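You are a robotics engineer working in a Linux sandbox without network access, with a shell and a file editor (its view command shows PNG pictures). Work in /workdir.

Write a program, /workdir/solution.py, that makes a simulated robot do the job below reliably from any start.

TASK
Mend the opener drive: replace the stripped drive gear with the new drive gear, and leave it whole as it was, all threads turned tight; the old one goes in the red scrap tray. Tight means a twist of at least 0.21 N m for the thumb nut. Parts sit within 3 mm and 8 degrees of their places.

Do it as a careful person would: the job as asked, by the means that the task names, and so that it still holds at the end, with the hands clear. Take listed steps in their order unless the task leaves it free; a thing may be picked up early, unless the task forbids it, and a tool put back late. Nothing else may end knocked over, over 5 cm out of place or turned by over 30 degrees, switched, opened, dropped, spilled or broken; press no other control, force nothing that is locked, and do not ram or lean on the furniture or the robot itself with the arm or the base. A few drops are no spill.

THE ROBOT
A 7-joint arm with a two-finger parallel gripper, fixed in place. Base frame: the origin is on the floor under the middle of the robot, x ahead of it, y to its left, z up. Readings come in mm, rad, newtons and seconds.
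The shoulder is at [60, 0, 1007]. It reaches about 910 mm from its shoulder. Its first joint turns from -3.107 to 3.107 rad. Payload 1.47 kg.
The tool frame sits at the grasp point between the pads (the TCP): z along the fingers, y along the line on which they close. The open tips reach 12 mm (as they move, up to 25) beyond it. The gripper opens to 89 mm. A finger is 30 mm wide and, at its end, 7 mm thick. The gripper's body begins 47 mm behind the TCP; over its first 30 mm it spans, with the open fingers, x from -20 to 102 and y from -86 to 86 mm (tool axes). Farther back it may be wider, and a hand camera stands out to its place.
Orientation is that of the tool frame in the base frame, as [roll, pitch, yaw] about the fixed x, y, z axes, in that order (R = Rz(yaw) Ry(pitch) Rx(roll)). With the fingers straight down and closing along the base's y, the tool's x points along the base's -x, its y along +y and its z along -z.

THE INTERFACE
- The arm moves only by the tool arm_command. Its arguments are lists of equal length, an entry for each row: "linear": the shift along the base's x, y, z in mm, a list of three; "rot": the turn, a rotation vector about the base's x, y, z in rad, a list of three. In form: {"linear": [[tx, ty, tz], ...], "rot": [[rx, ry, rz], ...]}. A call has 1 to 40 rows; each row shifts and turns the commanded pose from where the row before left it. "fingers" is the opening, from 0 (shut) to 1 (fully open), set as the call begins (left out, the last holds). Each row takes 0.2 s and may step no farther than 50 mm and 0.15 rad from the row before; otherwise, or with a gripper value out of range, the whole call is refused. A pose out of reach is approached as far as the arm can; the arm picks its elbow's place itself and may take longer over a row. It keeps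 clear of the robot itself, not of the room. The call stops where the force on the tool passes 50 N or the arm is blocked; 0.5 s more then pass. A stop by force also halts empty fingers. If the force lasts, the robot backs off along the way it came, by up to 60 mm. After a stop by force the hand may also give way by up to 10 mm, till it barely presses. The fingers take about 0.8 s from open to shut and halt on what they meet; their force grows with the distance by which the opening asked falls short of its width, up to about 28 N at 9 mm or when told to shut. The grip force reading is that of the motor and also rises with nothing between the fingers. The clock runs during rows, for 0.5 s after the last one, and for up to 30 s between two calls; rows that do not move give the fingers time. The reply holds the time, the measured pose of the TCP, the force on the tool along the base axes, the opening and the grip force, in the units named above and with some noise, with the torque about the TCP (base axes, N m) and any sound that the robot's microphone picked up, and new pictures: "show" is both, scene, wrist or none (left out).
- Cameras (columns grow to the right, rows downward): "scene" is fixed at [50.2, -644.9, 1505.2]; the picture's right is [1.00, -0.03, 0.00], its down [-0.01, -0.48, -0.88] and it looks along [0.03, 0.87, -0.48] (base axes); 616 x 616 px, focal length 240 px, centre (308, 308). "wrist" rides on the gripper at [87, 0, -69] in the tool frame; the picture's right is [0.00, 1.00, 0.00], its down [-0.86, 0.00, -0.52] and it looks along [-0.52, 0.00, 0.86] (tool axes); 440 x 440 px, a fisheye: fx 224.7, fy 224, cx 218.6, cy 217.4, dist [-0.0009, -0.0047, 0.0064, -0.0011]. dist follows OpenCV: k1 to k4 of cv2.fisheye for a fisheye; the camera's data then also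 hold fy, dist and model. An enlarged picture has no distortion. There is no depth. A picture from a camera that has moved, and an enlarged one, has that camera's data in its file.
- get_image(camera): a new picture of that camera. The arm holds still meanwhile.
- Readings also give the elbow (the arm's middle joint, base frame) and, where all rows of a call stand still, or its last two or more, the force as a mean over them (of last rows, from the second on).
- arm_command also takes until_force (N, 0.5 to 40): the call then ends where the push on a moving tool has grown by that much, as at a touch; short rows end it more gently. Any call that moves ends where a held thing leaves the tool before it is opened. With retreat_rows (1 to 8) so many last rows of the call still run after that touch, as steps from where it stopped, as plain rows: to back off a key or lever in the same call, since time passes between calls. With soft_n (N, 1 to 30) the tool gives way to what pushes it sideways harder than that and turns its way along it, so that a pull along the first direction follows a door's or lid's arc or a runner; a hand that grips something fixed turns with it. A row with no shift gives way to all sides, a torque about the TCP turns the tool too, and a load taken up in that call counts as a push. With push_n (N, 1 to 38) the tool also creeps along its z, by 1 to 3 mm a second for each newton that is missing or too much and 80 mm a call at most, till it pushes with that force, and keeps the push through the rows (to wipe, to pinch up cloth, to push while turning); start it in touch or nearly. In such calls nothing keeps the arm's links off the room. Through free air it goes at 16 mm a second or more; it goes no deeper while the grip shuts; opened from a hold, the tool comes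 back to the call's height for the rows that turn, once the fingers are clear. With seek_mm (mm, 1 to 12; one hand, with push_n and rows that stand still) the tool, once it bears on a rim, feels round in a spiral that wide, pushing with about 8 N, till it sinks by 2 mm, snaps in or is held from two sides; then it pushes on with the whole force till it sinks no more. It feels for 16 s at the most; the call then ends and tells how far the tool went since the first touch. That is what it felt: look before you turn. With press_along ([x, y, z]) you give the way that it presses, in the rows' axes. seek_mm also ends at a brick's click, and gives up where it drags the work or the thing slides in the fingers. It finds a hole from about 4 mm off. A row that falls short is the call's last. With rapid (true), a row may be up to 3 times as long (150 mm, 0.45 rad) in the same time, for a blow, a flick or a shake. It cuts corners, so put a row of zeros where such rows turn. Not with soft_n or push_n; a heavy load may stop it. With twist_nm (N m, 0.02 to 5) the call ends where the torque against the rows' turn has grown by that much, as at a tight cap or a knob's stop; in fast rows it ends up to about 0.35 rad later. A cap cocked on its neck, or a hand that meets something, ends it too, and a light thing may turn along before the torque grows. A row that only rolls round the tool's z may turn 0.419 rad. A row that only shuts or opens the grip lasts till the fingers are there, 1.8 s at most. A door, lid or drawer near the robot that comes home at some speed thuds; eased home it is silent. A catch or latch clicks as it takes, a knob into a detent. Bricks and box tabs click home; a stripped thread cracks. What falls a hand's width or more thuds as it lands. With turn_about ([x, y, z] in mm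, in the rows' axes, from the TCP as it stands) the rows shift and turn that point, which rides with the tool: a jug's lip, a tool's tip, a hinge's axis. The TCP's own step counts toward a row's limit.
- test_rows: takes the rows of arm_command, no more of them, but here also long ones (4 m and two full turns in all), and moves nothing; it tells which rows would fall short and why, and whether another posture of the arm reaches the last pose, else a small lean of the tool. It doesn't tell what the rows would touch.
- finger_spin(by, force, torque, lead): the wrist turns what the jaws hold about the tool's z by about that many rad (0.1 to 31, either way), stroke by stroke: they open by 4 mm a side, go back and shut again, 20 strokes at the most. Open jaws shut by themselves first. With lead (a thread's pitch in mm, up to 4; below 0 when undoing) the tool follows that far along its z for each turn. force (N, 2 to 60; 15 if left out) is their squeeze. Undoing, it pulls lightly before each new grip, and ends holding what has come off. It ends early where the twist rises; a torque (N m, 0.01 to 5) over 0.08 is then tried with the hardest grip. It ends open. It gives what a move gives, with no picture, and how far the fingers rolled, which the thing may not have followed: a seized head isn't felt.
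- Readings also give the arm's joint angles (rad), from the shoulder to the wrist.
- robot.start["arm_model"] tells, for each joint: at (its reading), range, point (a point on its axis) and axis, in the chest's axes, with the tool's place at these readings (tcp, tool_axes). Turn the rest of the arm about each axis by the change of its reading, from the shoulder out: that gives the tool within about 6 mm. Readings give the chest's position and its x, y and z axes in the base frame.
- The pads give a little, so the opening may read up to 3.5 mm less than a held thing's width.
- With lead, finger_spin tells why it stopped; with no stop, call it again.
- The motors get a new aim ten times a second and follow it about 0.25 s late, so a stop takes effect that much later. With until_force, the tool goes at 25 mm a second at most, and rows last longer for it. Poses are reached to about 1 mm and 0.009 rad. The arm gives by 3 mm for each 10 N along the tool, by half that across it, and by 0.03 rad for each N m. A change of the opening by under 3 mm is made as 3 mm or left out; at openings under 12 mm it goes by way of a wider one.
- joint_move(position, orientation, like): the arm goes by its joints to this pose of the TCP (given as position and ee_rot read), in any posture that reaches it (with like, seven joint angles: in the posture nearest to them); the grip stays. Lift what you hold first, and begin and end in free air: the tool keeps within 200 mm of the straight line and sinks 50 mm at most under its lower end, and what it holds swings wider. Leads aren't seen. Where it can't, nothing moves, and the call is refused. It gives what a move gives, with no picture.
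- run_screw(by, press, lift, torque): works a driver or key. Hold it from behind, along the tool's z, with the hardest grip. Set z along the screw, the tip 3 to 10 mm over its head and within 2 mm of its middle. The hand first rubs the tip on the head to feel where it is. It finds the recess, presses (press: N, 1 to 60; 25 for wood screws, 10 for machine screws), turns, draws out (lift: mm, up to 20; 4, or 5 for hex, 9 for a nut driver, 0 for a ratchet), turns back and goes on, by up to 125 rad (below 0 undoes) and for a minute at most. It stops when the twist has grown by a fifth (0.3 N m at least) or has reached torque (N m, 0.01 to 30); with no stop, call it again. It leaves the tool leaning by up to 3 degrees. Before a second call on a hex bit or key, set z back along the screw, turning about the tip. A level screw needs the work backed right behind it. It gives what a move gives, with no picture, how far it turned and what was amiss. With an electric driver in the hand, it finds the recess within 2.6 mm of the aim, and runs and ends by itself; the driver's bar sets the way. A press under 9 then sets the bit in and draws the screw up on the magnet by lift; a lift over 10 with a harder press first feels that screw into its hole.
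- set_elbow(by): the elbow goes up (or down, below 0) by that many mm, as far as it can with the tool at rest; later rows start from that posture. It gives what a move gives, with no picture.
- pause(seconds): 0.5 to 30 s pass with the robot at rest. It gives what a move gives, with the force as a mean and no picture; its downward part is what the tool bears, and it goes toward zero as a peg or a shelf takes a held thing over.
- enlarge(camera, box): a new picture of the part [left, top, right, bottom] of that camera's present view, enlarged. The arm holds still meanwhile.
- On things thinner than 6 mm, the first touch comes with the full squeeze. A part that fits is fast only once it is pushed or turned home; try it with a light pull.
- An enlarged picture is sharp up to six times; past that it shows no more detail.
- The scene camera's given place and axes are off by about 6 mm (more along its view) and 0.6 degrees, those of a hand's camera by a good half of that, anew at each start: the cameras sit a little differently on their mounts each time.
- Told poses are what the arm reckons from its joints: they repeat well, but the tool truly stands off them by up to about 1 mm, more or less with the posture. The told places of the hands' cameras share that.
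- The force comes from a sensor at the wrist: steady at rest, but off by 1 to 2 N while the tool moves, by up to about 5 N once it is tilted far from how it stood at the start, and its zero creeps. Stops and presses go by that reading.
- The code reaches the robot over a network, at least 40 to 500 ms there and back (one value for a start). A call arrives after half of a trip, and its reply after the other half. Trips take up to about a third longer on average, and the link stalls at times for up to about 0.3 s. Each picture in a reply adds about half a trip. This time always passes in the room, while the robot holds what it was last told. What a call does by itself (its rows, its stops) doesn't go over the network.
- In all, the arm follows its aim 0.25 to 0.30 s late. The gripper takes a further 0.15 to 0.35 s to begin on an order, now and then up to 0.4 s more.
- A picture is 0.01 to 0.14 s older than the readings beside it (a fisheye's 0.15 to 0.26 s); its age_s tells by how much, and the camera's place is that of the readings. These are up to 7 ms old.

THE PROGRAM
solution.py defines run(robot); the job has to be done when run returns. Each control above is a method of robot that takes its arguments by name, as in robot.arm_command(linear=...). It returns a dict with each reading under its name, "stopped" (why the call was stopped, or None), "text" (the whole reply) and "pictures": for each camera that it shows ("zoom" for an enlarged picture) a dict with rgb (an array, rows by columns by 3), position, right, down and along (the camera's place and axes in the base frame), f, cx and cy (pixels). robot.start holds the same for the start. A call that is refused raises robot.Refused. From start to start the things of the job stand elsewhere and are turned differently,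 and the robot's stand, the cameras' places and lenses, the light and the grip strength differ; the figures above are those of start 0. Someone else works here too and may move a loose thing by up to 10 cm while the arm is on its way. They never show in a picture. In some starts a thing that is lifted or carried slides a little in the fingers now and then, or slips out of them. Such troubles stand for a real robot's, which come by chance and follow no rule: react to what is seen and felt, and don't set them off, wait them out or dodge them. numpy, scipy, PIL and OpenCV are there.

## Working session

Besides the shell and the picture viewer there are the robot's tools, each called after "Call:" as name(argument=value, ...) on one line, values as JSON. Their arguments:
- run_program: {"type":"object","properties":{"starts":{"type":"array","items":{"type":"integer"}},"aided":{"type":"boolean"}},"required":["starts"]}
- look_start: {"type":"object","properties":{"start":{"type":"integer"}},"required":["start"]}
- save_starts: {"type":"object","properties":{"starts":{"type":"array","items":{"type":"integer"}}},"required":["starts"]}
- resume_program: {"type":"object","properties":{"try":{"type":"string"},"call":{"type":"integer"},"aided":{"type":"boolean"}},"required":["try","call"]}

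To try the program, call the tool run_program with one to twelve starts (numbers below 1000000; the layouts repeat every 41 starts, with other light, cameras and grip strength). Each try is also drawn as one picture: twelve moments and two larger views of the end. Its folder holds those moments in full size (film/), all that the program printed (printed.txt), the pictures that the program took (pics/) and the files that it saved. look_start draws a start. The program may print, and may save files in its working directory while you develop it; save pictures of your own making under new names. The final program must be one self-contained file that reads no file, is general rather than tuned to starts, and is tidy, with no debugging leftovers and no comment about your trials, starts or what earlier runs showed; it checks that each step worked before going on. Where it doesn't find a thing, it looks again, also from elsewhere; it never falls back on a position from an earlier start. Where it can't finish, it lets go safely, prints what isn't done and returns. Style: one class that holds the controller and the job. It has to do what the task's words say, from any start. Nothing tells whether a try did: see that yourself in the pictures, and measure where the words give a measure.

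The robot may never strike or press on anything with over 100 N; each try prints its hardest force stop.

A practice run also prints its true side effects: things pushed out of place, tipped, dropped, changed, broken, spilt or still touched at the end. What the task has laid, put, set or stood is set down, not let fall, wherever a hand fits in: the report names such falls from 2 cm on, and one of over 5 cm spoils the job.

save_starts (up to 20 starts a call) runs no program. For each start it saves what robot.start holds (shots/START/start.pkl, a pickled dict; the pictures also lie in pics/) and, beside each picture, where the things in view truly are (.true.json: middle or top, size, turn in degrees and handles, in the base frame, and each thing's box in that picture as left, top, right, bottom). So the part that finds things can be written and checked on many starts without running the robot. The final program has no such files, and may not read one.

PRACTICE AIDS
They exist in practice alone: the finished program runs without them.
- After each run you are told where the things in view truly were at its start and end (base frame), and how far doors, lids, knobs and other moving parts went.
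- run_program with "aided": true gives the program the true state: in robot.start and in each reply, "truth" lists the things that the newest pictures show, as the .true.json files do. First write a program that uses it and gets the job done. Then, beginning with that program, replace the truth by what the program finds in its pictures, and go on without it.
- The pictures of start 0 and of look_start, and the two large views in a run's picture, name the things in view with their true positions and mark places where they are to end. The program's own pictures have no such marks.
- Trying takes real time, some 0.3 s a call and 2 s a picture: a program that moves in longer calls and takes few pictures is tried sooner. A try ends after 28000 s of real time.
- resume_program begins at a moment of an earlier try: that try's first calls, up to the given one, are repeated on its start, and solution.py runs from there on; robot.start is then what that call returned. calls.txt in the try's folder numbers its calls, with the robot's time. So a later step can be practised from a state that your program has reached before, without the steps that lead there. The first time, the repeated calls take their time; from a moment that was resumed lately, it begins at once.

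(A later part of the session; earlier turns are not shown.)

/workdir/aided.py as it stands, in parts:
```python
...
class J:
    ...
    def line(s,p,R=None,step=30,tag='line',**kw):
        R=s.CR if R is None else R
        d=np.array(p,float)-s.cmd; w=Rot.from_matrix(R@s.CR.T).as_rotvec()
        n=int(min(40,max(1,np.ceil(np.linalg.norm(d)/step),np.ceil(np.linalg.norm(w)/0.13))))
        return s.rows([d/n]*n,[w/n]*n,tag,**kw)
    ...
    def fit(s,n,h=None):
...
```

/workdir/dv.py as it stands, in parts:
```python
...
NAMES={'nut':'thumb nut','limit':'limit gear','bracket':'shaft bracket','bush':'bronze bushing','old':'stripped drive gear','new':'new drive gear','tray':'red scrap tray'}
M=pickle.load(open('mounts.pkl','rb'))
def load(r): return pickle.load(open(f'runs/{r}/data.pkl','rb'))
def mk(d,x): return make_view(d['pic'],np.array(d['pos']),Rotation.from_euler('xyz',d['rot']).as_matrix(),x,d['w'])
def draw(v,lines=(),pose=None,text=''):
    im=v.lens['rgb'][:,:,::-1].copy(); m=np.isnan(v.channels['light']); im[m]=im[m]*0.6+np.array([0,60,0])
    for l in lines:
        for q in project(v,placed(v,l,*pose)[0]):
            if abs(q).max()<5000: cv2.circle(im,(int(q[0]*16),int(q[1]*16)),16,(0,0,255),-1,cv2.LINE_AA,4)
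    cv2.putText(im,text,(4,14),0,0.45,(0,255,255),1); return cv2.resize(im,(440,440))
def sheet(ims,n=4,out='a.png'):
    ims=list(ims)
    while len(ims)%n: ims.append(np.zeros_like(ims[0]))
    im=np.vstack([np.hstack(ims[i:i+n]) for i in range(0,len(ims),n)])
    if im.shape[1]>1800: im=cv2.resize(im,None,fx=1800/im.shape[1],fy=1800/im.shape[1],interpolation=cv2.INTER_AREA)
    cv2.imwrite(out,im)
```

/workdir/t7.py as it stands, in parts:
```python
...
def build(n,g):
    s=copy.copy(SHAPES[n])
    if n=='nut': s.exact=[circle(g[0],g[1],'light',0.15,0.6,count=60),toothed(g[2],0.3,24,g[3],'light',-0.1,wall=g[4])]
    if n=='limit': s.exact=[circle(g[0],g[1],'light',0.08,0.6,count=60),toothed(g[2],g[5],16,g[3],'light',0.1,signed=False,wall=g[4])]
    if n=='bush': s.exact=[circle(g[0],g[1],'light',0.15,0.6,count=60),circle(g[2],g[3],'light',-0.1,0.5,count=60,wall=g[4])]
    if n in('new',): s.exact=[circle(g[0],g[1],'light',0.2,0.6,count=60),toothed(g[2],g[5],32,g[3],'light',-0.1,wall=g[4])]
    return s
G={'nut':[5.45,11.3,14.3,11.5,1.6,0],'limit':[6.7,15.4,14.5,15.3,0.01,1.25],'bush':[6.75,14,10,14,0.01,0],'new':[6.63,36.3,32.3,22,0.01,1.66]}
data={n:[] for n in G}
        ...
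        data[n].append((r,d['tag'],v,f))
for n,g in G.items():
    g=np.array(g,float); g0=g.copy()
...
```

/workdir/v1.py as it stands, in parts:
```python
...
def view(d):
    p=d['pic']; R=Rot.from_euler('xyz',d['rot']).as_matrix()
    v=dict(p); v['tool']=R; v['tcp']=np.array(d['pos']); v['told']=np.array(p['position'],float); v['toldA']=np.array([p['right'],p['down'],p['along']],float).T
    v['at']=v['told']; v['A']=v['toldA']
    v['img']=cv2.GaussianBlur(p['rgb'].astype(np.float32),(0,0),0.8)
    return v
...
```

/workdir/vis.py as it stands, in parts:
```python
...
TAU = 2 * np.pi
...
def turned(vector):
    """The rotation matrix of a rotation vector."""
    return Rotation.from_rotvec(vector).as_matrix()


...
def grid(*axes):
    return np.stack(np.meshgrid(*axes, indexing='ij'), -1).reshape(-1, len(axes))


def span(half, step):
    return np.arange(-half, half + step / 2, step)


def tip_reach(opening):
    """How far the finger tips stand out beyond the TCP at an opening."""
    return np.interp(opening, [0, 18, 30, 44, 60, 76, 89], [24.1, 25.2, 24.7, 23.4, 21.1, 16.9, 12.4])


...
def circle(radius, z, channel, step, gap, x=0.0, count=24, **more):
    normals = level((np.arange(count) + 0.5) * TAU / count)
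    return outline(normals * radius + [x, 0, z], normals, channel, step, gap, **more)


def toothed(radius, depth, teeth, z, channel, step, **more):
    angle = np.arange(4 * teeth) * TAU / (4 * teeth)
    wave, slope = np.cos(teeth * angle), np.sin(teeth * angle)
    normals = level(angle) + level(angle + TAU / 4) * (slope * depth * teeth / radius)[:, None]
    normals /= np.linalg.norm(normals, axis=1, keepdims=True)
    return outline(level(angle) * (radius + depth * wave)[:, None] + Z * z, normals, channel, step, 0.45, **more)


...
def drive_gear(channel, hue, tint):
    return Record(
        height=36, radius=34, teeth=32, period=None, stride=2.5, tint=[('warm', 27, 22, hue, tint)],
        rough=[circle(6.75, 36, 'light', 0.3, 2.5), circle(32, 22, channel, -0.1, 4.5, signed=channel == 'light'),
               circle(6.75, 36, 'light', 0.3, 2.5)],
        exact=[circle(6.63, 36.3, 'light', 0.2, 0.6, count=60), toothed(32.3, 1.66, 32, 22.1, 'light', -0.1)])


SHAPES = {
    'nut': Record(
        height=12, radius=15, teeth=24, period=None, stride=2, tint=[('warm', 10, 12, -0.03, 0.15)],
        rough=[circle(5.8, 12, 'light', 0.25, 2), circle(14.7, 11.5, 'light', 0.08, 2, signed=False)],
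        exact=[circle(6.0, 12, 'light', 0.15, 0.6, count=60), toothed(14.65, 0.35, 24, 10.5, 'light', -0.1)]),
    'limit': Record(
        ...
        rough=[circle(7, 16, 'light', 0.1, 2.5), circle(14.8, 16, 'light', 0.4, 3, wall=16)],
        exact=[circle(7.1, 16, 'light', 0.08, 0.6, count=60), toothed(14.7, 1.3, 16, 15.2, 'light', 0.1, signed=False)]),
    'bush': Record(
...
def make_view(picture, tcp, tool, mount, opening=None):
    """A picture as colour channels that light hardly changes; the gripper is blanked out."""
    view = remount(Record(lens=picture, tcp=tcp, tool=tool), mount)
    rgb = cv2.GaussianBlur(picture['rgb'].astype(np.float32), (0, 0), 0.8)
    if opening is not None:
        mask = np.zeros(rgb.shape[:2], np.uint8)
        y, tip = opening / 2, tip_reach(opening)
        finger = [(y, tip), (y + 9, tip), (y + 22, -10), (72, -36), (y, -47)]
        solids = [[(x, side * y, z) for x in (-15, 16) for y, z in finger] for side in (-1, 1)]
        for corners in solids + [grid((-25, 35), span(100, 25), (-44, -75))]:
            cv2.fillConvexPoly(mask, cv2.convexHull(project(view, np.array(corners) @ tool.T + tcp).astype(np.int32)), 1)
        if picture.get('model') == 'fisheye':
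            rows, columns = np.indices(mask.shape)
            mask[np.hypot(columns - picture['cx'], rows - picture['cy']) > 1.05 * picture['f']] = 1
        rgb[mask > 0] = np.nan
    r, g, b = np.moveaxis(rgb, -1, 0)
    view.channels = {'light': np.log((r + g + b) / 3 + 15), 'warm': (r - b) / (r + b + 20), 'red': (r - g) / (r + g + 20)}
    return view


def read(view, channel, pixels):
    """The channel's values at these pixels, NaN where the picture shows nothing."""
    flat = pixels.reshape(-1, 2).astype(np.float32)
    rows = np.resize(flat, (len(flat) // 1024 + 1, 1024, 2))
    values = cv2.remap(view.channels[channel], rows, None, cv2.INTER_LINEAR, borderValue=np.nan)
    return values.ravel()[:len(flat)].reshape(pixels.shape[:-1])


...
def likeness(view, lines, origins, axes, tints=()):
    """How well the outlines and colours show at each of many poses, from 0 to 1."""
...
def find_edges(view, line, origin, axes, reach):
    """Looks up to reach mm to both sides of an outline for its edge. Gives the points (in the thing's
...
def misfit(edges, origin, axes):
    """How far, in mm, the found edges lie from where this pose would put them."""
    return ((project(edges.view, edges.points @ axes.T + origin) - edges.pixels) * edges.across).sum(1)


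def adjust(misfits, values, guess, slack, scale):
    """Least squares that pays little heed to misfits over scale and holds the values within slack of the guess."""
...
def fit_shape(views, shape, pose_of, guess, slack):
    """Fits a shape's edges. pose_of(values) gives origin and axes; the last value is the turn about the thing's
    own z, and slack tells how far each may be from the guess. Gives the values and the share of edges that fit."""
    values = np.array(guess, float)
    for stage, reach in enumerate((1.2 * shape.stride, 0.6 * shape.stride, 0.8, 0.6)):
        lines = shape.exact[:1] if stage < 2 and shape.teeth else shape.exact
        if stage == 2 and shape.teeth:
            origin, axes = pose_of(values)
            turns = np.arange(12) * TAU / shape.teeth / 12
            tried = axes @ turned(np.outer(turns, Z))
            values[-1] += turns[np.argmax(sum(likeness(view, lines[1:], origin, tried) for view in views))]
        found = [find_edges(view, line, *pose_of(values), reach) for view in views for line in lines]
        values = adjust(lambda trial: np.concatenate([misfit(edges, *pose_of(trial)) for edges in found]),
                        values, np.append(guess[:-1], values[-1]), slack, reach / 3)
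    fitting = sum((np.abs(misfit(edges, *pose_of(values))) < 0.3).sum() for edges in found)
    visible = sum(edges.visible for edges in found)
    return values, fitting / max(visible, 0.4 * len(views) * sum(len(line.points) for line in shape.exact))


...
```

View /workdir/a.png

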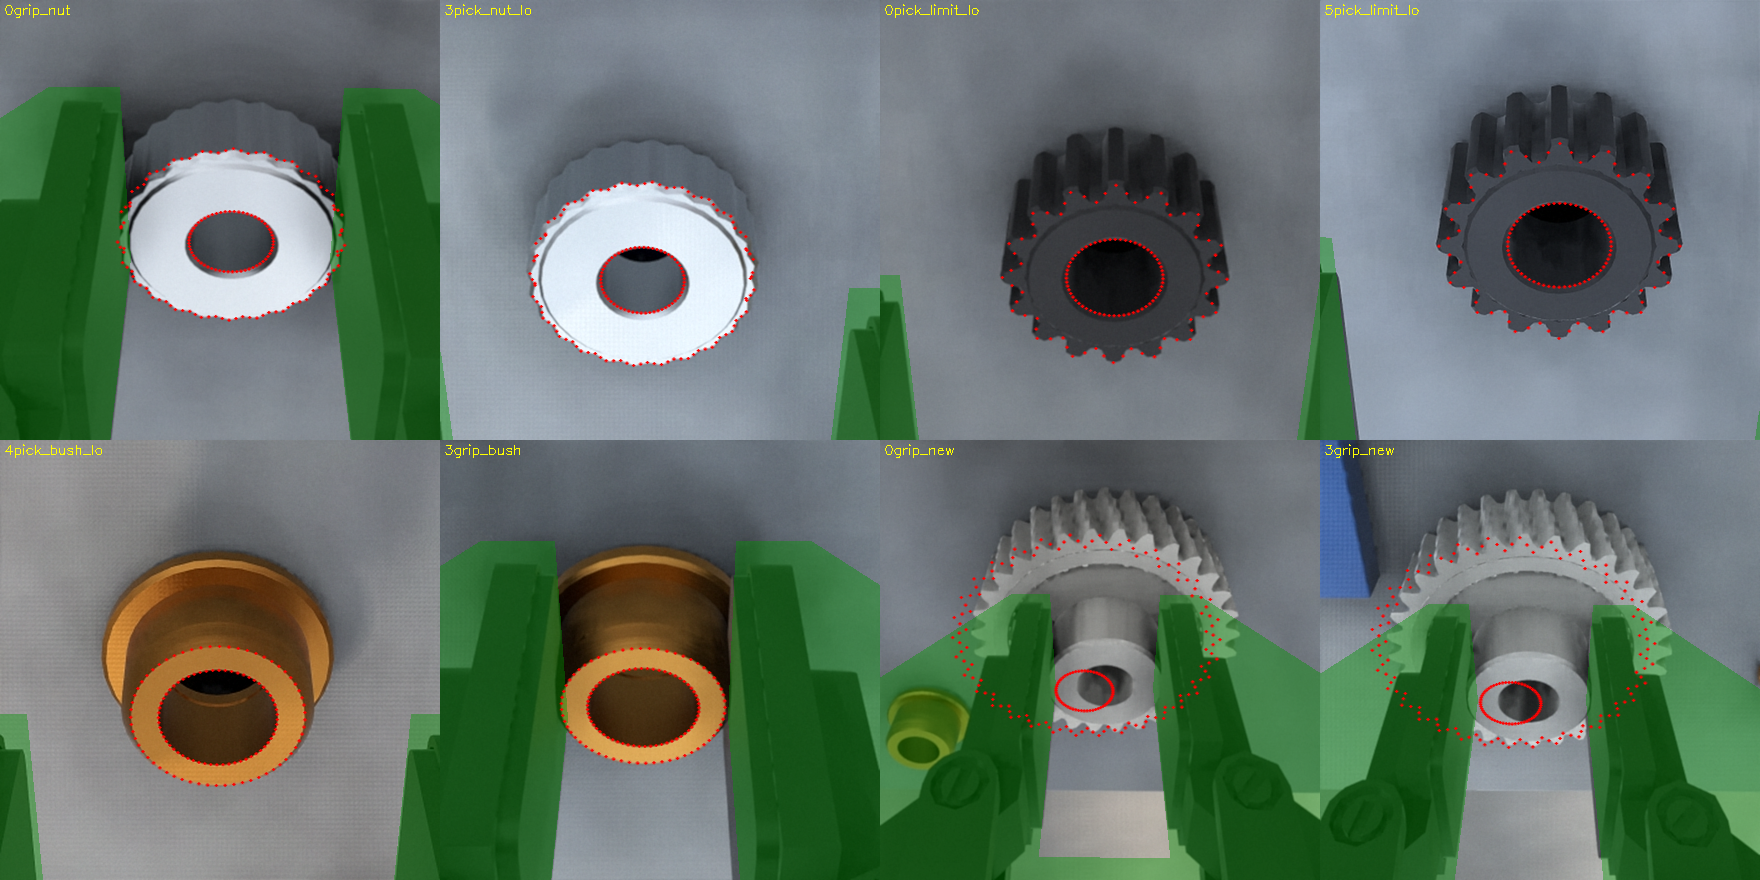

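```bash
cd /workdir; python - <<'EOF'
s=open('vis.py').read()
s=s.replace("exact=[circle(6.0, 12, 'light', 0.15, 0.6, count=60), toothed(14.65, 0.35, 24, 10.5, 'light', -0.1)]","exact=[circle(5.45, 11.1, 'light', 0.15, 0.6, count=60), toothed(14.3, 0.3, 24, 11.3, 'light', -0.1, wall=1.55)]")
s=s.replace("exact=[circle(7.1, 16, 'light', 0.08, 0.6, count=60), toothed(14.7, 1.3, 16, 15.2, 'light', 0.1, signed=False)]","exact=[circle(6.72, 15.6, 'light', 0.08, 0.6, count=60), toothed(14.4, 1.23, 16, 15.6, 'light', 0.1, signed=False)]")
s=s.replace("circle(6.63, 36.3, 'light', 0.2, 0.6, count=60), toothed(32.3, 1.66, 32, 22.1,","circle(6.7, 36.2, 'light', 0.15, 0.6, count=60), toothed(32.45, 1.67, 32, 22,")
s+='''

def pose_in_hand(view, shape, nominal):
    """The pose (foot, axes; tool frame) of a held part whose foot was gripped nominal mm beyond the TCP,
    and the share of its edges that fit."""
    upright = turned(Y * TAU / 2)

    def in_tool(values):
        axes = turned(values[..., 3:4] * Y) @ turned(values[..., 4:5] * X) @ upright @ turned(values[..., 5:6] * Z)
        return values[..., :3] - axes[..., 2] * shape.height, axes

    def in_base(values):
        foot, axes = in_tool(values)
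        return view.tcp + foot @ view.tool.T, view.tool @ axes

    gripped = np.array([0, 0, nominal - shape.height, 0, 0, 0.0])
    tried = gripped + grid(span(10, 1), [0], np.arange(-4, 11, 2), span(0.42, 0.07), [0], [0])
    scores = likeness(view, shape.rough + shape.exact[:1], *in_base(tried))
    slack = np.array([8, 1, 8, 0.3, 0.02, 0.02 if shape.period else 0.3])
    fits = [fit_shape([view], shape, in_base, gripped, slack)]
    for _ in range(5):
        start = tried[np.argmax(scores)]
        scores[(np.abs(tried - start) < [3, 1, 3, 0.1, 1, 1]).all(1)] = 0
        fits.append(fit_shape([view], shape, in_base, start, slack))
    values, share = max(fits, key=lambda fit: fit[1])
    return *in_tool(values), share
'''
open('vis.py','w').write(s)
EOF
cat > t8.py <<'EOF'
from dv import *
PART={'nut':(30,12,852,2),'limit':(32,16,836,2.5),'bracket':(36,10,825,1.5),'bush':(22,14,822,4.3),'old':(28,36,786,24),'new':(28,36,786,24)}
ims=[]
for r in M:
    D=load(r); x=M[r]
    for d in D:
        m=re.fullmatch('(grip|hover|low)_([a-z]*)',d['tag'])
        if not m or d['w']<5: continue
        n=m.group(2); sh=SHAPES[n]; v=mk(d,x); t=d['truth'][NAMES[n]]
        if m.group(1)=='grip' and t['foot_top_z'][0]>760: continue
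        nom=PART[n][3]+tip_reach(PART[n][0]); t0=time.time()
        f,A,q=pose_in_hand(v,sh,nom); o=v.tool.T@(np.array(t['centre'])-v.tcp)
        c=f+A[:,2]*sh.height/2
        print(n.ljust(8),r[-1],m.group(1).ljust(6),'foot',f-Z*nom,'tilt',np.degrees(A[:2,2]),round(q,2),'| true',o-Z*(nom-sh.height/2),t['tilt'],round(time.time()-t0,1))
        ims.append((q,draw(v,sh.exact,(v.tcp+v.tool@f,v.tool@A),r[-1]+d['tag'])))
sheet([i for q,i in sorted(ims,key=lambda a:a[0])[:8]])
EOF
time python t8.py | sort -k1,1 -s
```

```text
bracket  0 low    foot [-1.41  0.21 -0.55] tilt [ 0.43 -0.19] 0.61 | true [ 0.06  0.36 -0.24] 0 0.4
bracket  0 grip   foot [-2.23 -0.05 -0.69] tilt [0.49 0.07] 0.62 | true [-0.72  0.24 -0.45] 0 0.3
bracket  0 hover  foot [-2.64  0.23 -0.14] tilt [ 0.77 -0.03] 0.65 | true [-1.14  0.1  -0.05] 0 0.3
bracket  3 low    foot [-0.11 -0.52 -1.6 ] tilt [ 0.05 -0.06] 0.63 | true [ 0.28 -0.25 -0.44] 0 0.3
bracket  3 grip   foot [-0.31 -0.53 -1.37] tilt [0.08 0.07] 0.67 | true [-0.21  0.18 -0.34] 0 0.3
bracket  3 hover  foot [-0.34 -0.4  -1.17] tilt [0.31 0.1 ] 0.66 | true [ 0.28  0.15 -0.14] 0 0.4
bracket  4 low    foot [ 0.25 -0.06  0.1 ] tilt [-2.17 -0.35] 0.75 | true [0.84 0.15 0.36] 3 0.3
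bracket  4 grip   foot [ 0.22 -0.56 -0.31] tilt [-6.98 -0.65] 0.79 | true [-0.03  0.29  0.06] 7 0.3
bracket  4 hover  foot [ 0.03 -0.68  0.12] tilt [-6.81 -0.86] 0.77 | true [-0.52 -0.35  0.26] 7 0.3
bracket  5 low    foot [-0.79  0.96 -2.47] tilt [ 0.22 -0.19] 0.79 | true [-0.41  0.42 -1.35] 0 0.3
bracket  5 grip   foot [-0.13  0.34 -0.48] tilt [0.2  0.05] 0.76 | true [0.1  0.07 0.16] 0 0.4
bracket  5 hover  foot [-0.39  0.53 -0.63] tilt [0.35 0.  ] 0.75 | true [0.1  0.11 0.16] 0 0.4
bracket  6 low    foot [-0.26 -0.51 -1.09] tilt [0.17 0.14] 0.65 | true [ 0.57 -0.39 -0.14] 0 0.3
bracket  6 grip   foot [-0.36 -0.33 -1.23] tilt [0.16 0.14] 0.75 | true [-0.28 -0.11 -0.54] 0 0.3
bracket  6 hover  foot [-0.36 -0.09 -0.94] tilt [0.4  0.08] 0.78 | true [ 0.09  0.53 -0.24] 0 0.3
bush     0 low    foot [-2.85  0.17  0.18] tilt [ 0.89 -0.11] 0.98 | true [-0.8   0.6  -0.44] 0 0.2
bush     0 grip   foot [-1.68  0.15  0.19] tilt [ 0.88 -0.1 ] 0.98 | true [ 0.54  0.77 -0.13] 0 0.2
bush     0 hover  foot [-1.92  0.05  0.21] tilt [ 0.82 -0.09] 0.96 | true [ 0.34 -0.71 -0.33] 0 0.2
bush     3 low    foot [-1.4  -0.72 -1.07] tilt [0.29 0.08] 0.97 | true [-0.78 -0.74  0.37] 0 0.2
bush     3 grip   foot [-1.18 -0.4  -1.04] tilt [0.36 0.1 ] 0.97 | true [-0.07  0.65 -0.53] 0 0.2
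bush     3 hover  foot [-0.93 -0.38 -1.31] tilt [0.33 0.13] 0.94 | true [ 0.21  0.22 -0.63] 0 0.2
bush     4 low    foot [ 0.12 -0.85 -0.71] tilt [-0.06 -0.03] 0.87 | true [ 0.64 -0.13 -0.63] 0 0.2
bush     4 grip   foot [-0.04 -0.57 -0.05] tilt [-0.12 -0.03] 0.98 | true [ 0.68 -0.41  0.17] 0 0.2
bush     4 hover  foot [-0.28 -0.35 -0.32] tilt [-0.07 -0.01] 0.96 | true [0.12 0.01 0.07] 0 0.2
bush     5 low    foot [-0.71  0.92 -1.66] tilt [ 0.34 -0.17] 0.98 | true [-0.12  0.67 -0.53] 0 0.2
bush     5 grip   foot [-0.5   0.68 -0.63] tilt [-0.03  0.08] 1.0 | true [-0.61 -0.04  0.07] 0 0.2
bush     5 hover  foot [-0.67  0.52 -0.84] tilt [0.05 0.06] 0.92 | true [-0.54  0.13 -0.23] 0 0.2
bush     6 low    foot [-0.93 -0.11 -1.2 ] tilt [0.62 0.08] 0.76 | true [-0.11 -0.46 -0.83] 0 0.2
bush     6 grip   foot [-0.52 -0.66 -1.04] tilt [0.02 0.19] 0.95 | true [-0.1   0.04 -0.03] 0 0.2
bush     6 hover  foot [-0.37 -0.24 -1.01] tilt [-0.03  0.09] 0.77 | true [ 0.23  0.25 -0.43] 0 0.2
limit    0 low    foot [-2.53  0.2  -0.18] tilt [ 0.28 -0.09] 0.88 | true [-0.21 -0.08 -1.11] 0 0.1
limit    0 grip   foot [-2.45  0.19  0.68] tilt [ 0.2  -0.05] 0.87 | true [-1.56  0.09  0.68] 0 0.1
limit    0 hover  foot [-3.05  0.33  1.49] tilt [ 0.23 -0.04] 0.84 | true [-1.63  0.17  0.58] 0 0.1
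limit    3 low    foot [-1.6  -0.5  -0.92] tilt [0.1  0.03] 0.87 | true [-0.35 -0.04 -0.41] 0 0.1
limit    3 grip   foot [-0.3  -0.12 -0.03] tilt [-0.04  0.1 ] 0.87 | true [ 0.85 -0.15  0.49] 0 0.2
limit    3 hover  foot [-0.03 -0.21 -0.24] tilt [-0.18  0.06] 0.86 | true [ 0.   -0.13  0.69] 0 0.2
limit    4 low    foot [-0.36 -0.65  1.07] tilt [-0.08  0.12] 0.89 | true [ 0.61 -0.88  0.78] 0 0.1
limit    4 grip   foot [-0.97 -0.65  0.03] tilt [0.   0.01] 0.93 | true [-0.03 -0.08 -0.31] 0 0.1
limit    4 hover  foot [-0.89 -0.75 -0.14] tilt [0.02 0.15] 0.9 | true [ 0.25  0.2  -0.01] 0 0.1
limit    5 low    foot [-0.57  0.55 -0.94] tilt [-0.08  0.01] 0.87 | true [ 0.25  0.21 -0.91] 0 0.1
limit    5 grip   foot [-1.51  0.41 -0.74] tilt [0.12 0.16] 0.91 | true [-0.39 -0.56 -0.32] 0 0.2
limit    5 grip   foot [ 0.1   0.77 -2.16] tilt [ 4.37 -0.48] 0.56 | true [ 0.32 -0.06 -0.01] 0 0.1
limit    5 hover  foot [-0.24  0.52 -0.08] tilt [0.2  0.06] 0.85 | true [ 1.16 -0.35 -0.31] 0 0.2
limit    6 low    foot [-0.14 -0.22 -0.73] tilt [-0.09  0.04] 0.87 | true [-0.11 -0.29 -0.01] 0 0.2
limit    6 grip   foot [ 0.47  0.03 -0.44] tilt [-0.16  0.02] 0.87 | true [ 0.71 -0.23  0.39] 0 0.1
limit    6 hover  foot [-0.46 -0.2   0.32] tilt [0.68 0.05] 0.75 | true [ 0.42 -0.52 -0.21] 0 0.1
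new      0 grip   foot [-1.47  0.08  0.4 ] tilt [ 0.27 -0.05] 0.65 | true [-0.06  0.26  0.72] 0 0.1
new      0 hover  foot [-0.74  0.17 -0.05] tilt [ 0.31 -0.1 ] 0.75 | true [-0.92 -1.2   1.12] 0 0.1
new      3 grip   foot [ 0.55 -0.54 -1.66] tilt [-0.15  0.07] 0.78 | true [ 0.35  0.05 -0.18] 0 0.1
new      3 hover  foot [ 0.22  0.01 -1.82] tilt [0.08 0.01] 0.8 | true [ 0.23 -0.23 -0.68] 0 0.1
new      4 grip   foot [ 0.77 -0.66 -0.63] tilt [-0.19  0.14] 0.88 | true [ 0.35 -0.73  0.12] 0 0.1
new      4 hover  foot [ 0.67 -0.74 -0.2 ] tilt [-0.22  0.02] 0.87 | true [0.64 0.12 0.62] 0 0.1
new      5 grip   foot [ 0.17  0.15 -1.1 ] tilt [-0.28  0.11] 0.91 | true [-0.07  0.34  0.42] 0 0.1
new      5 hover  foot [ 0.49 -0.17 -1.04] tilt [-0.18 -0.  ] 0.85 | true [ 0.58 -0.24 -0.28] 0 0.1
new      6 grip   foot [-0.55 -0.68  0.16] tilt [2.24 0.99] 0.86 | true [0.07 0.12 1.72] 3 0.1
new      6 hover  foot [-1.1  -1.01 -0.  ] tilt [2.31 0.91] 0.89 | true [-0.29 -0.46  0.62] 3 0.2
nut      0 low    foot [ 1.95  0.25 -4.19] tilt [-2.99  0.1 ] 0.58 | true [-0.65  0.21 -0.8 ] 1 0.1
nut      0 grip   foot [-2.2   0.06  0.28] tilt [ 0.37 -0.14] 0.67 | true [-0.15 -0.36  0.2 ] 0 0.1
nut      0 hover  foot [ 0.19  0.45 -1.69] tilt [-0.92 -0.24] 0.75 | true [ 0.48 -0.29 -0.1 ] 0 0.1
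nut      3 low    foot [-0.73 -0.3   0.51] tilt [-0.19  0.08] 0.69 | true [0.49 0.37 1.5 ] 0 0.1
nut      3 grip   foot [ 0.49 -0.61 -1.53] tilt [-0.67  0.18] 0.69 | true [0.42 0.27 0.2 ] 0 0.2
nut      3 hover  foot [ 1.36 -0.15 -2.12] tilt [-1.32  0.14] 0.78 | true [-0.07 -0.51  0.7 ] 0 0.2
nut      4 low    foot [-1.86 -0.78  1.58] tilt [0.53 0.32] 0.72 | true [ 0.4  -0.22  0.1 ] 0 0.2
nut      4 grip   foot [-1.46 -0.64  0.87] tilt [0.28 0.2 ] 0.78 | true [0.18 0.27 0.1 ] 0 0.1
nut      4 hover  foot [ 0.35 -0.73 -0.1 ] tilt [-0.76  0.09] 0.79 | true [ 0.4  -0.18  0.5 ] 0 0.1
nut      5 low    foot [-1.37  0.76  0.12] tilt [-0.02 -0.08] 0.71 | true [-0.09 -0.11  0.8 ] 0 0.1
nut      5 grip   foot [-1.47  0.61 -0.4 ] tilt [-0.05 -0.22] 0.7 | true [-0.54  0.1  -0.  ] 0 0.2
nut      5 grip   foot [ 1.71  0.71 -2.48] tilt [-1.89 -0.12] 0.65 | true [-0.04  0.32  0.3 ] 0 0.1
nut      5 hover  foot [-0.85  0.47 -0.3 ] tilt [ 0.1  -0.01] 0.75 | true [ 0.45  0.53 -0.3 ] 0 0.2
nut      6 low    foot [-1.4  -0.51  0.31] tilt [0.8  0.92] 0.69 | true [-0.19  0.46  0.3 ] 2 0.2
nut      6 grip   foot [-0.92 -0.26 -0.58] tilt [-0.22  0.09] 0.74 | true [-0.28 -0.27  0.2 ] 0 0.1
nut      6 hover  foot [-1.6  -0.24 -0.44] tilt [0.1  0.28] 0.77 | true [-0.85  0.17 -0.2 ] 0 0.1
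old      0 low    foot [-0.9   0.   -0.43] tilt [ 0.34 -0.03] 0.84 | true [-0.13 -0.73  0.62] 0 0.1
old      3 low    foot [ 0.31 -0.52 -1.9 ] tilt [ 0.06 -0.  ] 0.83 | true [ 0.64 -0.05 -0.08] 0 0.1
old      4 low    foot [ 0.75 -0.33 -0.03] tilt [-0.2   0.06] 0.93 | true [-0.07  0.04  0.12] 0 0.2
old      5 low    foot [ 0.68  0.29 -2.49] tilt [-0.09 -0.  ] 0.94 | true [ 0.37 -0.38 -1.18] 0 0.1
old      6 low    foot [ 0.5  -0.48 -0.69] tilt [0.12 0.25] 0.92 | true [0.29 0.08 0.42] 0 0.1
real	0m16.417s
user	0m15.273s
sys	0m0.566s
```

View /workdir/a.png

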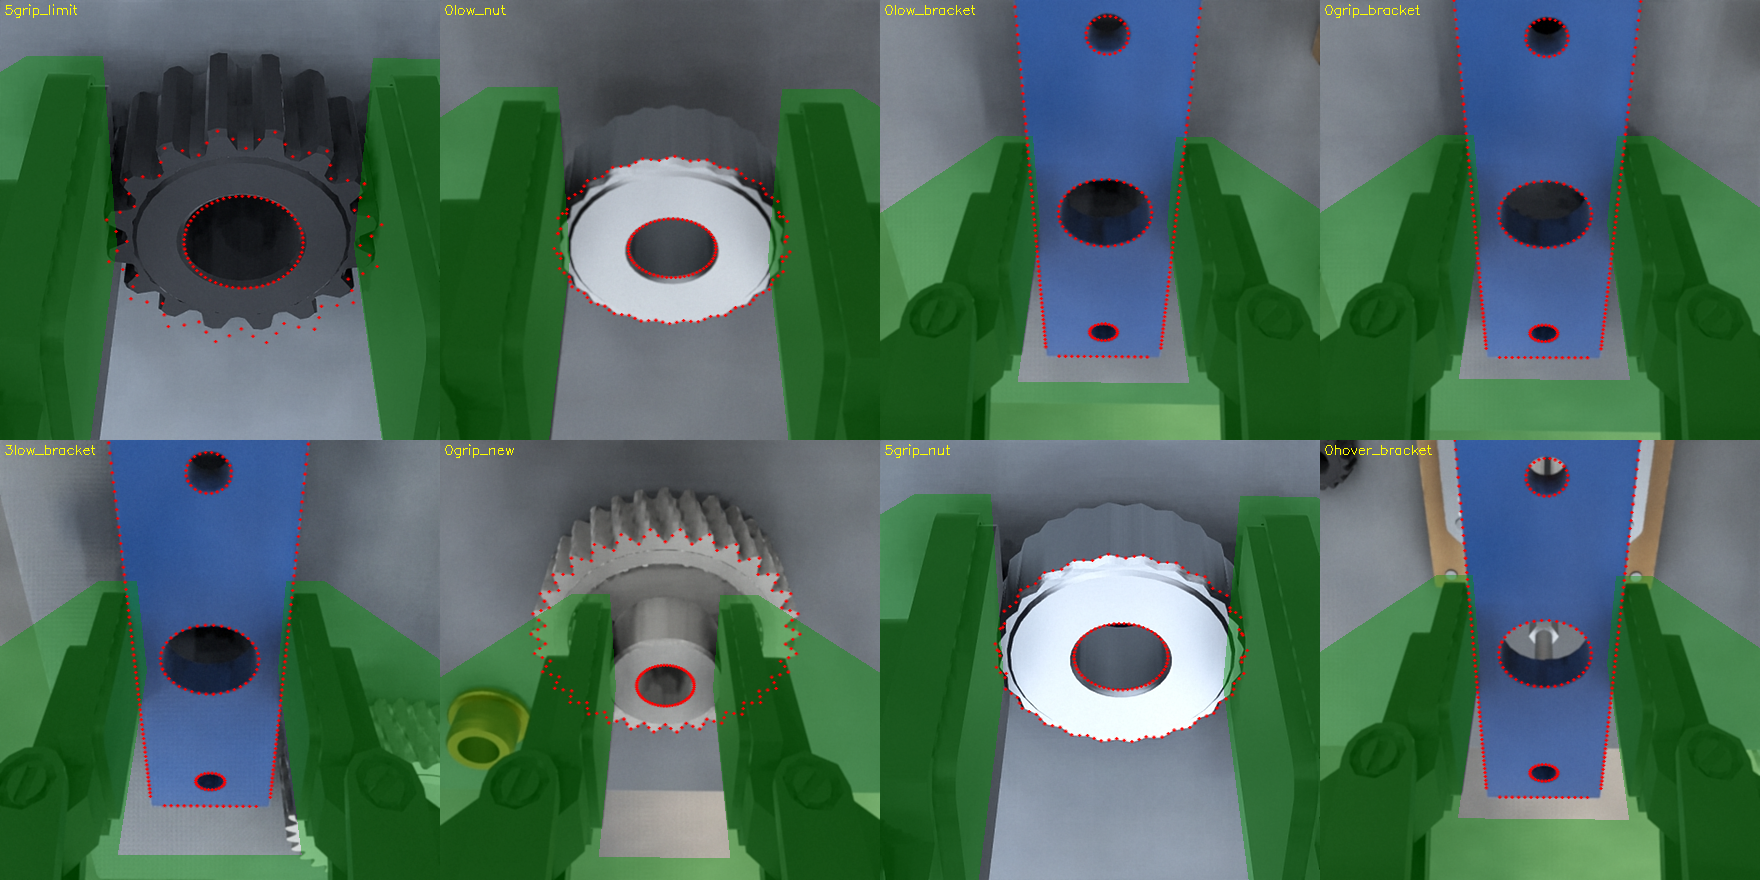

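```bash
cd /workdir; python - <<'EOF'
s=open('vis.py').read()
a=s.index("    values = np.array(guess, float)\n    for stage"); b=s.index("    fitting = sum(")
s=s[:a]+'''    def step(values, lines, reach, centre, slack):
        found = [find_edges(view, line, *pose_of(values), reach) for view in views for line in lines]
        return found, adjust(lambda trial: np.concatenate([misfit(edges, *pose_of(trial)) for edges in found]),
                             values, centre, slack, reach / 3)

    values, reaches = np.array(guess, float), (1.2 * shape.stride, 0.6 * shape.stride, 0.8, 0.6)
    if shape.teeth:
        for reach in reaches[:3]:
            _, values = step(values, shape.exact[:1], reach, values, 0.04 * slack)
        origin, axes = pose_of(values)
        turns = np.arange(12) * TAU / shape.teeth / 12
        tried = axes @ turned(np.outer(turns, Z))
        values[-1] += turns[np.argmax(sum(likeness(view, shape.exact[1:2], origin, tried) for view in views))]
        reaches = (1.0, 0.7, 0.5)
    for reach in reaches:
        found, values = step(values, shape.exact, reach, np.append(guess[:-1], values[-1]), slack)
'''+s[b:]
s=s.replace("exact=[circle(5.45, 11.1, 'light', 0.15, 0.6, count=60), toothed(14.3, 0.3, 24, 11.3, 'light', -0.1, wall=1.55)]","exact=[circle(5.45, 11.1, 'light', 0.15, 0.6, count=30), toothed(14.3, 0.3, 24, 11.3, 'light', -0.1, wall=1.55),\n               circle(12.95, 12, 'light', -0.1, 0.3, count=60)]")
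s=s.replace("y, tip = opening / 2, tip_reach(opening)","y, tip = opening / 2 + 1, tip_reach(opening)")
open('vis.py','w').write(s)
s=open('t7.py').read()
s=s.replace("toothed(g[2],0.3,24,g[3],'light',-0.1,wall=g[4])]","toothed(g[2],0.3,24,g[3],'light',-0.1,wall=g[4]),circle(g[5],12,'light',-0.1,0.3,count=60)]").replace("[5.45,11.3,14.3,11.5,1.6,0]","[5.45,11.1,14.3,11.3,1.6,12.95]").replace("for n,g in G.items():","for n,g in list(G.items())[:1]:")
open('t7.py','w').write(s)
EOF
python t7.py;  python t8.py | sort -k1,1 -s | grep -E '^(nut|limit|new)'
```

```text
nut [ 5.45 11.1  14.3  11.3   1.6  12.95] q [0.57 0.66]
limit    0 low    foot [-2.26  0.23 -0.38] tilt [ 0.13 -0.16] 0.86 | true [-0.21 -0.08 -1.11] 0 0.2
limit    0 grip   foot [-2.4   0.19  0.63] tilt [ 0.18 -0.05] 0.85 | true [-1.56  0.09  0.68] 0 0.2
limit    0 hover  foot [-2.89  0.33  1.37] tilt [ 0.14 -0.03] 0.85 | true [-1.63  0.17  0.58] 0 0.2
limit    3 low    foot [-0.96 -0.49 -1.4 ] tilt [-0.19  0.06] 0.9 | true [-0.35 -0.04 -0.41] 0 0.2
limit    3 grip   foot [ 0.22 -0.1  -0.44] tilt [-0.31  0.07] 0.88 | true [ 0.85 -0.15  0.49] 0 0.2
limit    3 hover  foot [ 0.37 -0.2  -0.54] tilt [-0.37  0.03] 0.85 | true [ 0.   -0.13  0.69] 0 0.2
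limit    4 low    foot [ 0.34 -0.64  0.5 ] tilt [-0.42  0.04] 0.84 | true [ 0.61 -0.88  0.78] 0 0.2
limit    4 grip   foot [-0.7  -0.64 -0.18] tilt [-0.17  0.02] 0.88 | true [-0.03 -0.08 -0.31] 0 0.2
limit    4 hover  foot [-0.74 -0.72 -0.26] tilt [-0.1   0.06] 0.86 | true [ 0.25  0.2  -0.01] 0 0.2
limit    5 low    foot [-0.64  0.56 -0.88] tilt [-0.08 -0.  ] 0.91 | true [ 0.25  0.21 -0.91] 0 0.2
limit    5 grip   foot [-1.31  0.39 -0.89] tilt [-0.03  0.16] 0.9 | true [-0.39 -0.56 -0.32] 0 0.2
limit    5 grip   foot [ 0.25  0.4  -0.49] tilt [-0.06  0.06] 0.91 | true [ 0.32 -0.06 -0.01] 0 0.2
limit    5 hover  foot [ 0.26  0.52 -0.49] tilt [-0.13  0.05] 0.9 | true [ 1.16 -0.35 -0.31] 0 0.2
limit    6 low    foot [-0.4  -0.25 -0.52] tilt [0.08 0.11] 0.88 | true [-0.11 -0.29 -0.01] 0 0.2
limit    6 grip   foot [ 0.2   0.02 -0.22] tilt [-0.01  0.02] 0.91 | true [ 0.71 -0.23  0.39] 0 0.2
limit    6 hover  foot [ 0.05 -0.2  -0.02] tilt [0.01 0.09] 0.93 | true [ 0.42 -0.52 -0.21] 0 0.2
new      0 grip   foot [-1.03  0.06  0.04] tilt [ 0.27 -0.03] 0.75 | true [-0.06  0.26  0.72] 0 0.2
new      0 hover  foot [-0.78  0.14 -0.01] tilt [ 0.29 -0.06] 0.8 | true [-0.92 -1.2   1.12] 0 0.2
new      3 grip   foot [ 0.68 -0.56 -1.75] tilt [-0.17  0.09] 0.73 | true [ 0.35  0.05 -0.18] 0 0.2
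new      3 hover  foot [ 0.27  0.05 -1.85] tilt [ 0.03 -0.03] 0.73 | true [ 0.23 -0.23 -0.68] 0 0.2
new      4 grip   foot [ 0.81 -0.63 -0.68] tilt [-0.25  0.09] 0.8 | true [ 0.35 -0.73  0.12] 0 0.2
new      4 hover  foot [ 0.73 -0.72 -0.24] tilt [-0.25  0.02] 0.81 | true [0.64 0.12 0.62] 0 0.2
new      5 grip   foot [ 0.16  0.17 -1.1 ] tilt [-0.29  0.08] 0.91 | true [-0.07  0.34  0.42] 0 0.2
new      5 hover  foot [ 0.6  -0.15 -1.13] tilt [-0.23 -0.03] 0.88 | true [ 0.58 -0.24 -0.28] 0 0.2
new      6 grip   foot [-0.44 -0.62  0.09] tilt [2.18 0.88] 0.83 | true [0.07 0.12 1.72] 3 0.2
new      6 hover  foot [-1.05 -0.99 -0.03] tilt [2.27 0.87] 0.82 | true [-0.29 -0.46  0.62] 3 0.2
nut      0 low    foot [-2.69  0.25 -0.25] tilt [ 0.07 -0.14] 0.59 | true [-0.65  0.21 -0.8 ] 1 0.2
nut      0 grip   foot [-2.06  0.07  0.14] tilt [ 0.7  -0.12] 0.61 | true [-0.15 -0.36  0.2 ] 0 0.3
nut      0 hover  foot [-0.83  0.37 -0.85] tilt [ 0.06 -0.19] 0.65 | true [ 0.48 -0.29 -0.1 ] 0 0.3
nut      3 low    foot [ 0.22 -0.31 -0.29] tilt [-0.56  0.11] 0.66 | true [0.49 0.37 1.5 ] 0 0.3
nut      3 grip   foot [-0.22 -0.61 -0.98] tilt [0.06 0.26] 0.64 | true [0.42 0.27 0.2 ] 0 0.2
nut      3 hover  foot [-0.25 -0.29 -0.81] tilt [-0.07  0.16] 0.67 | true [-0.07 -0.51  0.7 ] 0 0.2
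nut      4 low    foot [ 1.03 -0.56 -1.04] tilt [-0.79 -0.12] 0.6 | true [ 0.4  -0.22  0.1 ] 0 0.2
nut      4 grip   foot [ 0.03 -0.62 -0.43] tilt [-0.4   0.32] 0.68 | true [0.18 0.27 0.1 ] 0 0.3
nut      4 hover  foot [-0.66 -0.72  0.74] tilt [0.23 0.29] 0.6 | true [ 0.4  -0.18  0.5 ] 0 0.3
nut      5 low    foot [-0.53  0.76 -0.65] tilt [-0.19  0.04] 0.63 | true [-0.09 -0.11  0.8 ] 0 0.2
nut      5 grip   foot [-1.03  0.62 -0.81] tilt [-0.1  -0.23] 0.64 | true [-0.54  0.1  -0.  ] 0 0.2
nut      5 grip   foot [-0.37  0.66 -0.69] tilt [-0.03 -0.19] 0.6 | true [-0.04  0.32  0.3 ] 0 0.3
nut      5 hover  foot [-0.82  0.43 -0.37] tilt [ 0.43 -0.05] 0.66 | true [ 0.45  0.53 -0.3 ] 0 0.3
nut      6 low    foot [-0.81 -0.48 -0.21] tilt [0.69 0.85] 0.63 | true [-0.19  0.46  0.3 ] 2 0.3
nut      6 grip   foot [-0.77 -0.23 -0.73] tilt [0.02 0.18] 0.68 | true [-0.28 -0.27  0.2 ] 0 0.2
nut      6 hover  foot [-1.09 -0.24 -0.89] tilt [0.27 0.28] 0.64 | true [-0.85  0.17 -0.2 ] 0 0.2Traceback (most recent call last):
  File "/workdir/t7.py", line 42, in <module>
    a=adjust(res,np.r_[g,P0.ravel()],np.r_[g0,np.c_[P0[:,:2],z0,P0[:,3]].ravel()],np.r_[[1]*6,[5,5,0.2,0.3]*len(P0)],0.15); g=a[:6]
  File "/workdir/vis.py", line 218, in adjust
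    now = misfits(values)
  File "/workdir/t7.py", line 39, in res
    pts=placed(e.view,s.exact[j],*standing(P[i]))[0][idx]
                                           ~^^^
IndexError: index 17 is out of bounds for axis 0 with size 17
```

```bash
cd /workdir; cat > t9.py <<'EOF'
from dv import *
import json
im=np.full((900,1300,3),255,np.uint8)
def px(u,v): return int(700+u*1.6),int(560-v*1.6)
cv2.rectangle(im,px(-80,-60),px(80,60),(0,120,200),2); cv2.line(im,px(-430,-182),px(243,-182),(0,0,0),2); cv2.line(im,px(243,-182),px(243,340),(0,0,0),2)
for s in range(31):
    T={}
    for cam in('scene','wrist'):
        J=json.load(open(f'shots/{s}/pics/000_{cam}.true.json')); J=J if isinstance(J,list) else J.get('things',J)
        T.update({t['name']:t for t in J})
    b=T['shaft bracket']; R=turned(Z*np.radians(b['yaw'])); C=np.array(b['centre'])
    loc=lambda t:(np.array(t['centre'])-C)@R
    l=T.get('leaflet'); g=T.get('new drive gear'); tr=T.get('red scrap tray'); dist=None
    if l:
        A=turned(Z*np.radians(l['yaw']-b['yaw'])); c=loc(l); P=[c+A@[k*210,-96.5,0] for k in(-1,1)]
        cv2.line(im,px(*P[0][:2]),px(*P[1][:2]),(0,160,0),1)
        if g is not None: q=(loc(g)-c)@A; dist=np.hypot(max(abs(q[0])-210,0),max(abs(q[1])-96.5,0))
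    if g: cv2.circle(im,px(*loc(g)[:2]),54,(160,160,160),1)
    if tr:
        A=turned(Z*np.radians(tr['yaw']-b['yaw'])); cv2.polylines(im,[np.array([px(*(loc(tr)+A@[a,bb,0])[:2]) for a,bb in((-65,-65),(65,-65),(65,65),(-65,65))])],True,(0,0,255),1)
    sh=(np.array([60,0,0])-C)@R; cv2.circle(im,px(*(sh[:2]*0.3)),3,(255,0,0),-1)
    print(s,'gear',loc(g)[:2].round() if g else None,'r',round(np.hypot(g['centre'][0]-60,g['centre'][1])) if g else None,'to leaflet',dist and round(dist),'leaflet',loc(l)[:2].round() if l else None,l and l['yaw']-b['yaw'],'tray r',round(np.hypot(tr['centre'][0]-60,tr['centre'][1])) if tr else None,'shoulder',sh[:2].round(), [k for k in T if k not in NAMES.values() and k not in('leaflet','scrap')])
cv2.imwrite('a.png',im)
EOF
python t9.py
```

```text
0 gear [153.  -6.] r 660 to leaflet None leaflet None None tray r 644 shoulder [  52. -658.] []
1 gear [  39. -120.] r 471 to leaflet None leaflet None None tray r None shoulder [  10. -590.] []
2 gear [153. -21.] r 545 to leaflet None leaflet None None tray r 597 shoulder [  52. -557.] ['seed fence']
3 gear [161. -71.] r 464 to leaflet None leaflet None None tray r None shoulder [   3. -508.] []
4 gear [154. -81.] r 501 to leaflet None leaflet None None tray r 604 shoulder [   2. -558.] []
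5 gear [180.  61.] r 631 to leaflet None leaflet None None tray r None shoulder [  52. -557.] []
6 gear [165.  42.] r 709 to leaflet None leaflet None None tray r None shoulder [  52. -658.] []
7 gear [151. -38.] r 522 to leaflet None leaflet None None tray r 608 shoulder [ 103. -558.] ['seed fence', 'feeder perch']
8 gear [153. -36.] r 521 to leaflet None leaflet None None tray r None shoulder [ 153. -557.] ['seed fence']
9 gear [162. -40.] r 517 to leaflet None leaflet None None tray r None shoulder [ 153. -557.] []
10 gear [174.   7.] r 669 to leaflet None leaflet None None tray r None shoulder [ 102. -658.] []
11 gear [168. -16.] r 642 to leaflet 107 leaflet [  4. 187.] 0.0 tray r 709 shoulder [ 153. -658.] []
12 gear [136. 120.] r 728 to leaflet None leaflet None None tray r 611 shoulder [ 103. -607.] []
13 gear [153.  33.] r 590 to leaflet None leaflet None None tray r None shoulder [ 153. -557.] []
14 gear [161.  49.] r 659 to leaflet None leaflet None None tray r None shoulder [ 103. -607.] []
15 gear [ 105. -111.] r 500 to leaflet None leaflet None None tray r None shoulder [ -40. -590.] []
16 gear [175. -70.] r 454 to leaflet None leaflet None None tray r 539 shoulder [  52. -508.] []
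17 gear [-41. 134.] r 698 to leaflet None leaflet None None tray r None shoulder [  52. -557.] ['seed fence', 'feeder perch']
18 gear [152. -42.] r 506 to leaflet None leaflet None None tray r None shoulder [  60. -540.] []
19 gear [132.   9.] r 667 to leaflet None leaflet None None tray r 630 shoulder [ 102. -658.] []
20 gear [ 38. -99.] r 541 to leaflet None leaflet None None tray r None shoulder [  60. -640.] []
21 gear [  18. -117.] r 525 to leaflet None leaflet None None tray r 631 shoulder [  60. -640.] []
22 gear [ 158. -112.] r 449 to leaflet None leaflet None None tray r None shoulder [ 103. -558.] []
23 gear [172.  49.] r 707 to leaflet None leaflet None None tray r None shoulder [ 153. -658.] ['seed fence']
24 gear [171. -64.] r 576 to leaflet None leaflet None None tray r None shoulder [ 160. -640.] []
25 gear [136. -58.] r 556 to leaflet None leaflet None None tray r 651 shoulder [  52. -608.] ['seed fence']
26 gear [160.  66.] r 595 to leaflet None leaflet None None tray r None shoulder [   3. -508.] []
27 gear [  57. -107.] r 510 to leaflet None leaflet None None tray r 652 shoulder [ 152. -607.] []
28 gear [190. -79.] r 430 to leaflet None leaflet None None tray r 646 shoulder [ 153. -508.] []
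29 gear [141. -57.] r 504 to leaflet None leaflet None None tray r None shoulder [ 202. -557.] []
30 gear [  78. -105.] r 402 to leaflet None leaflet None None tray r None shoulder [ 103. -507.] []
```

View /workdir/a.png

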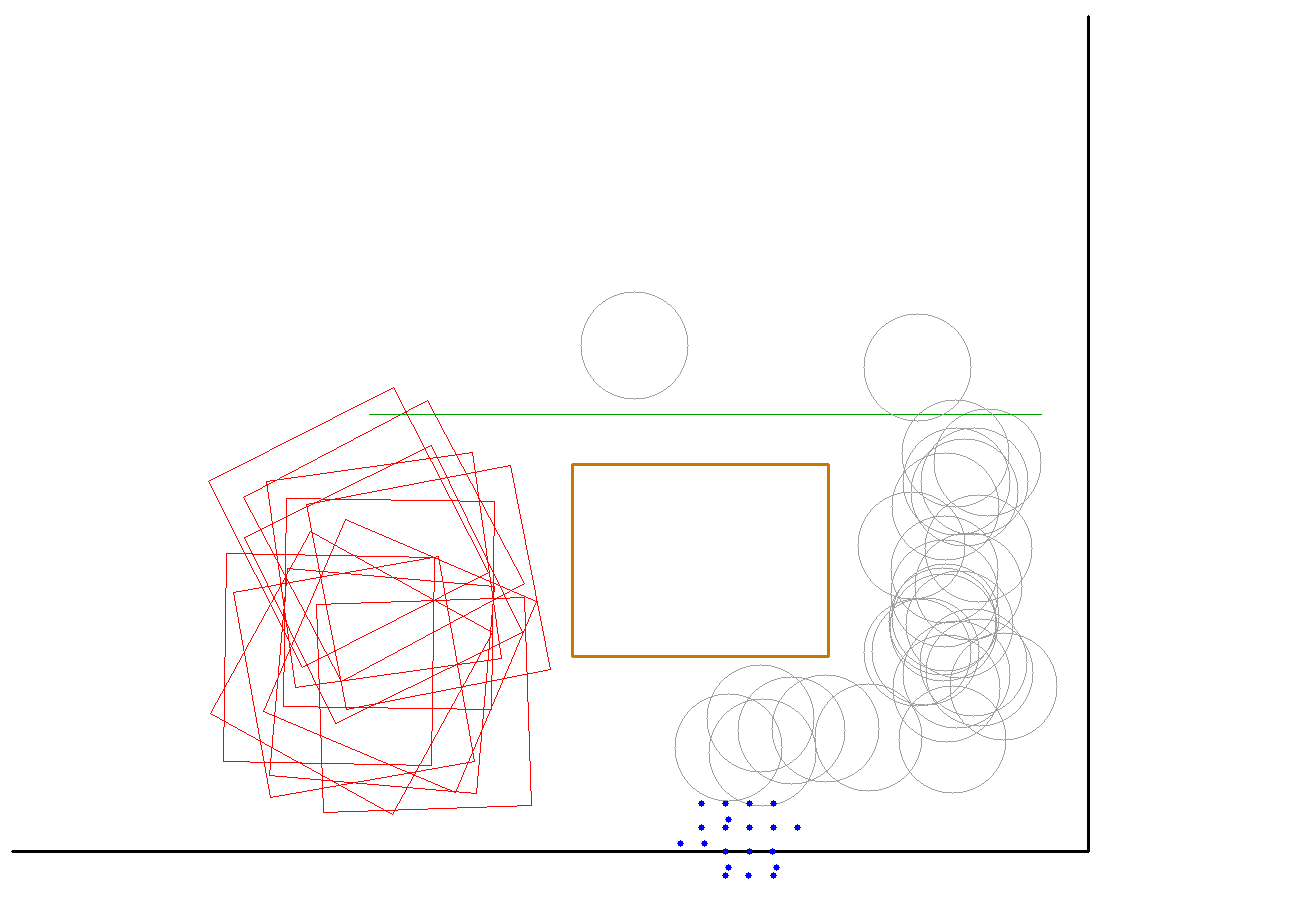

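```bash
cd /workdir; python - <<'EOF'
from dv import *
ims=[]
for s in (12,17,23,26,53,58):
    S=pickle.load(open(f'shots/{s}/start.pkl','rb'))
    import json
    J=json.load(open(f'shots/{s}/pics/000_scene.true.json')); J=J if isinstance(J,list) else J.get('things',J)
    b=[t for t in J if t['name']=='shaft bracket'][0]; x0,y0,x1,y1=b['box']; cx,cy=int((x0+x1)/2),int((y0+y1)/2)
    im=S['pictures']['scene']['rgb'][cy-60:cy+50,cx-55:cx+55,::-1]; ims.append(cv2.resize(im,(440,440),interpolation=cv2.INTER_CUBIC)); ims.append(S['pictures']['wrist']['rgb'][:,:,::-1])
sheet(ims)
EOF
```

```text
(no output)
```

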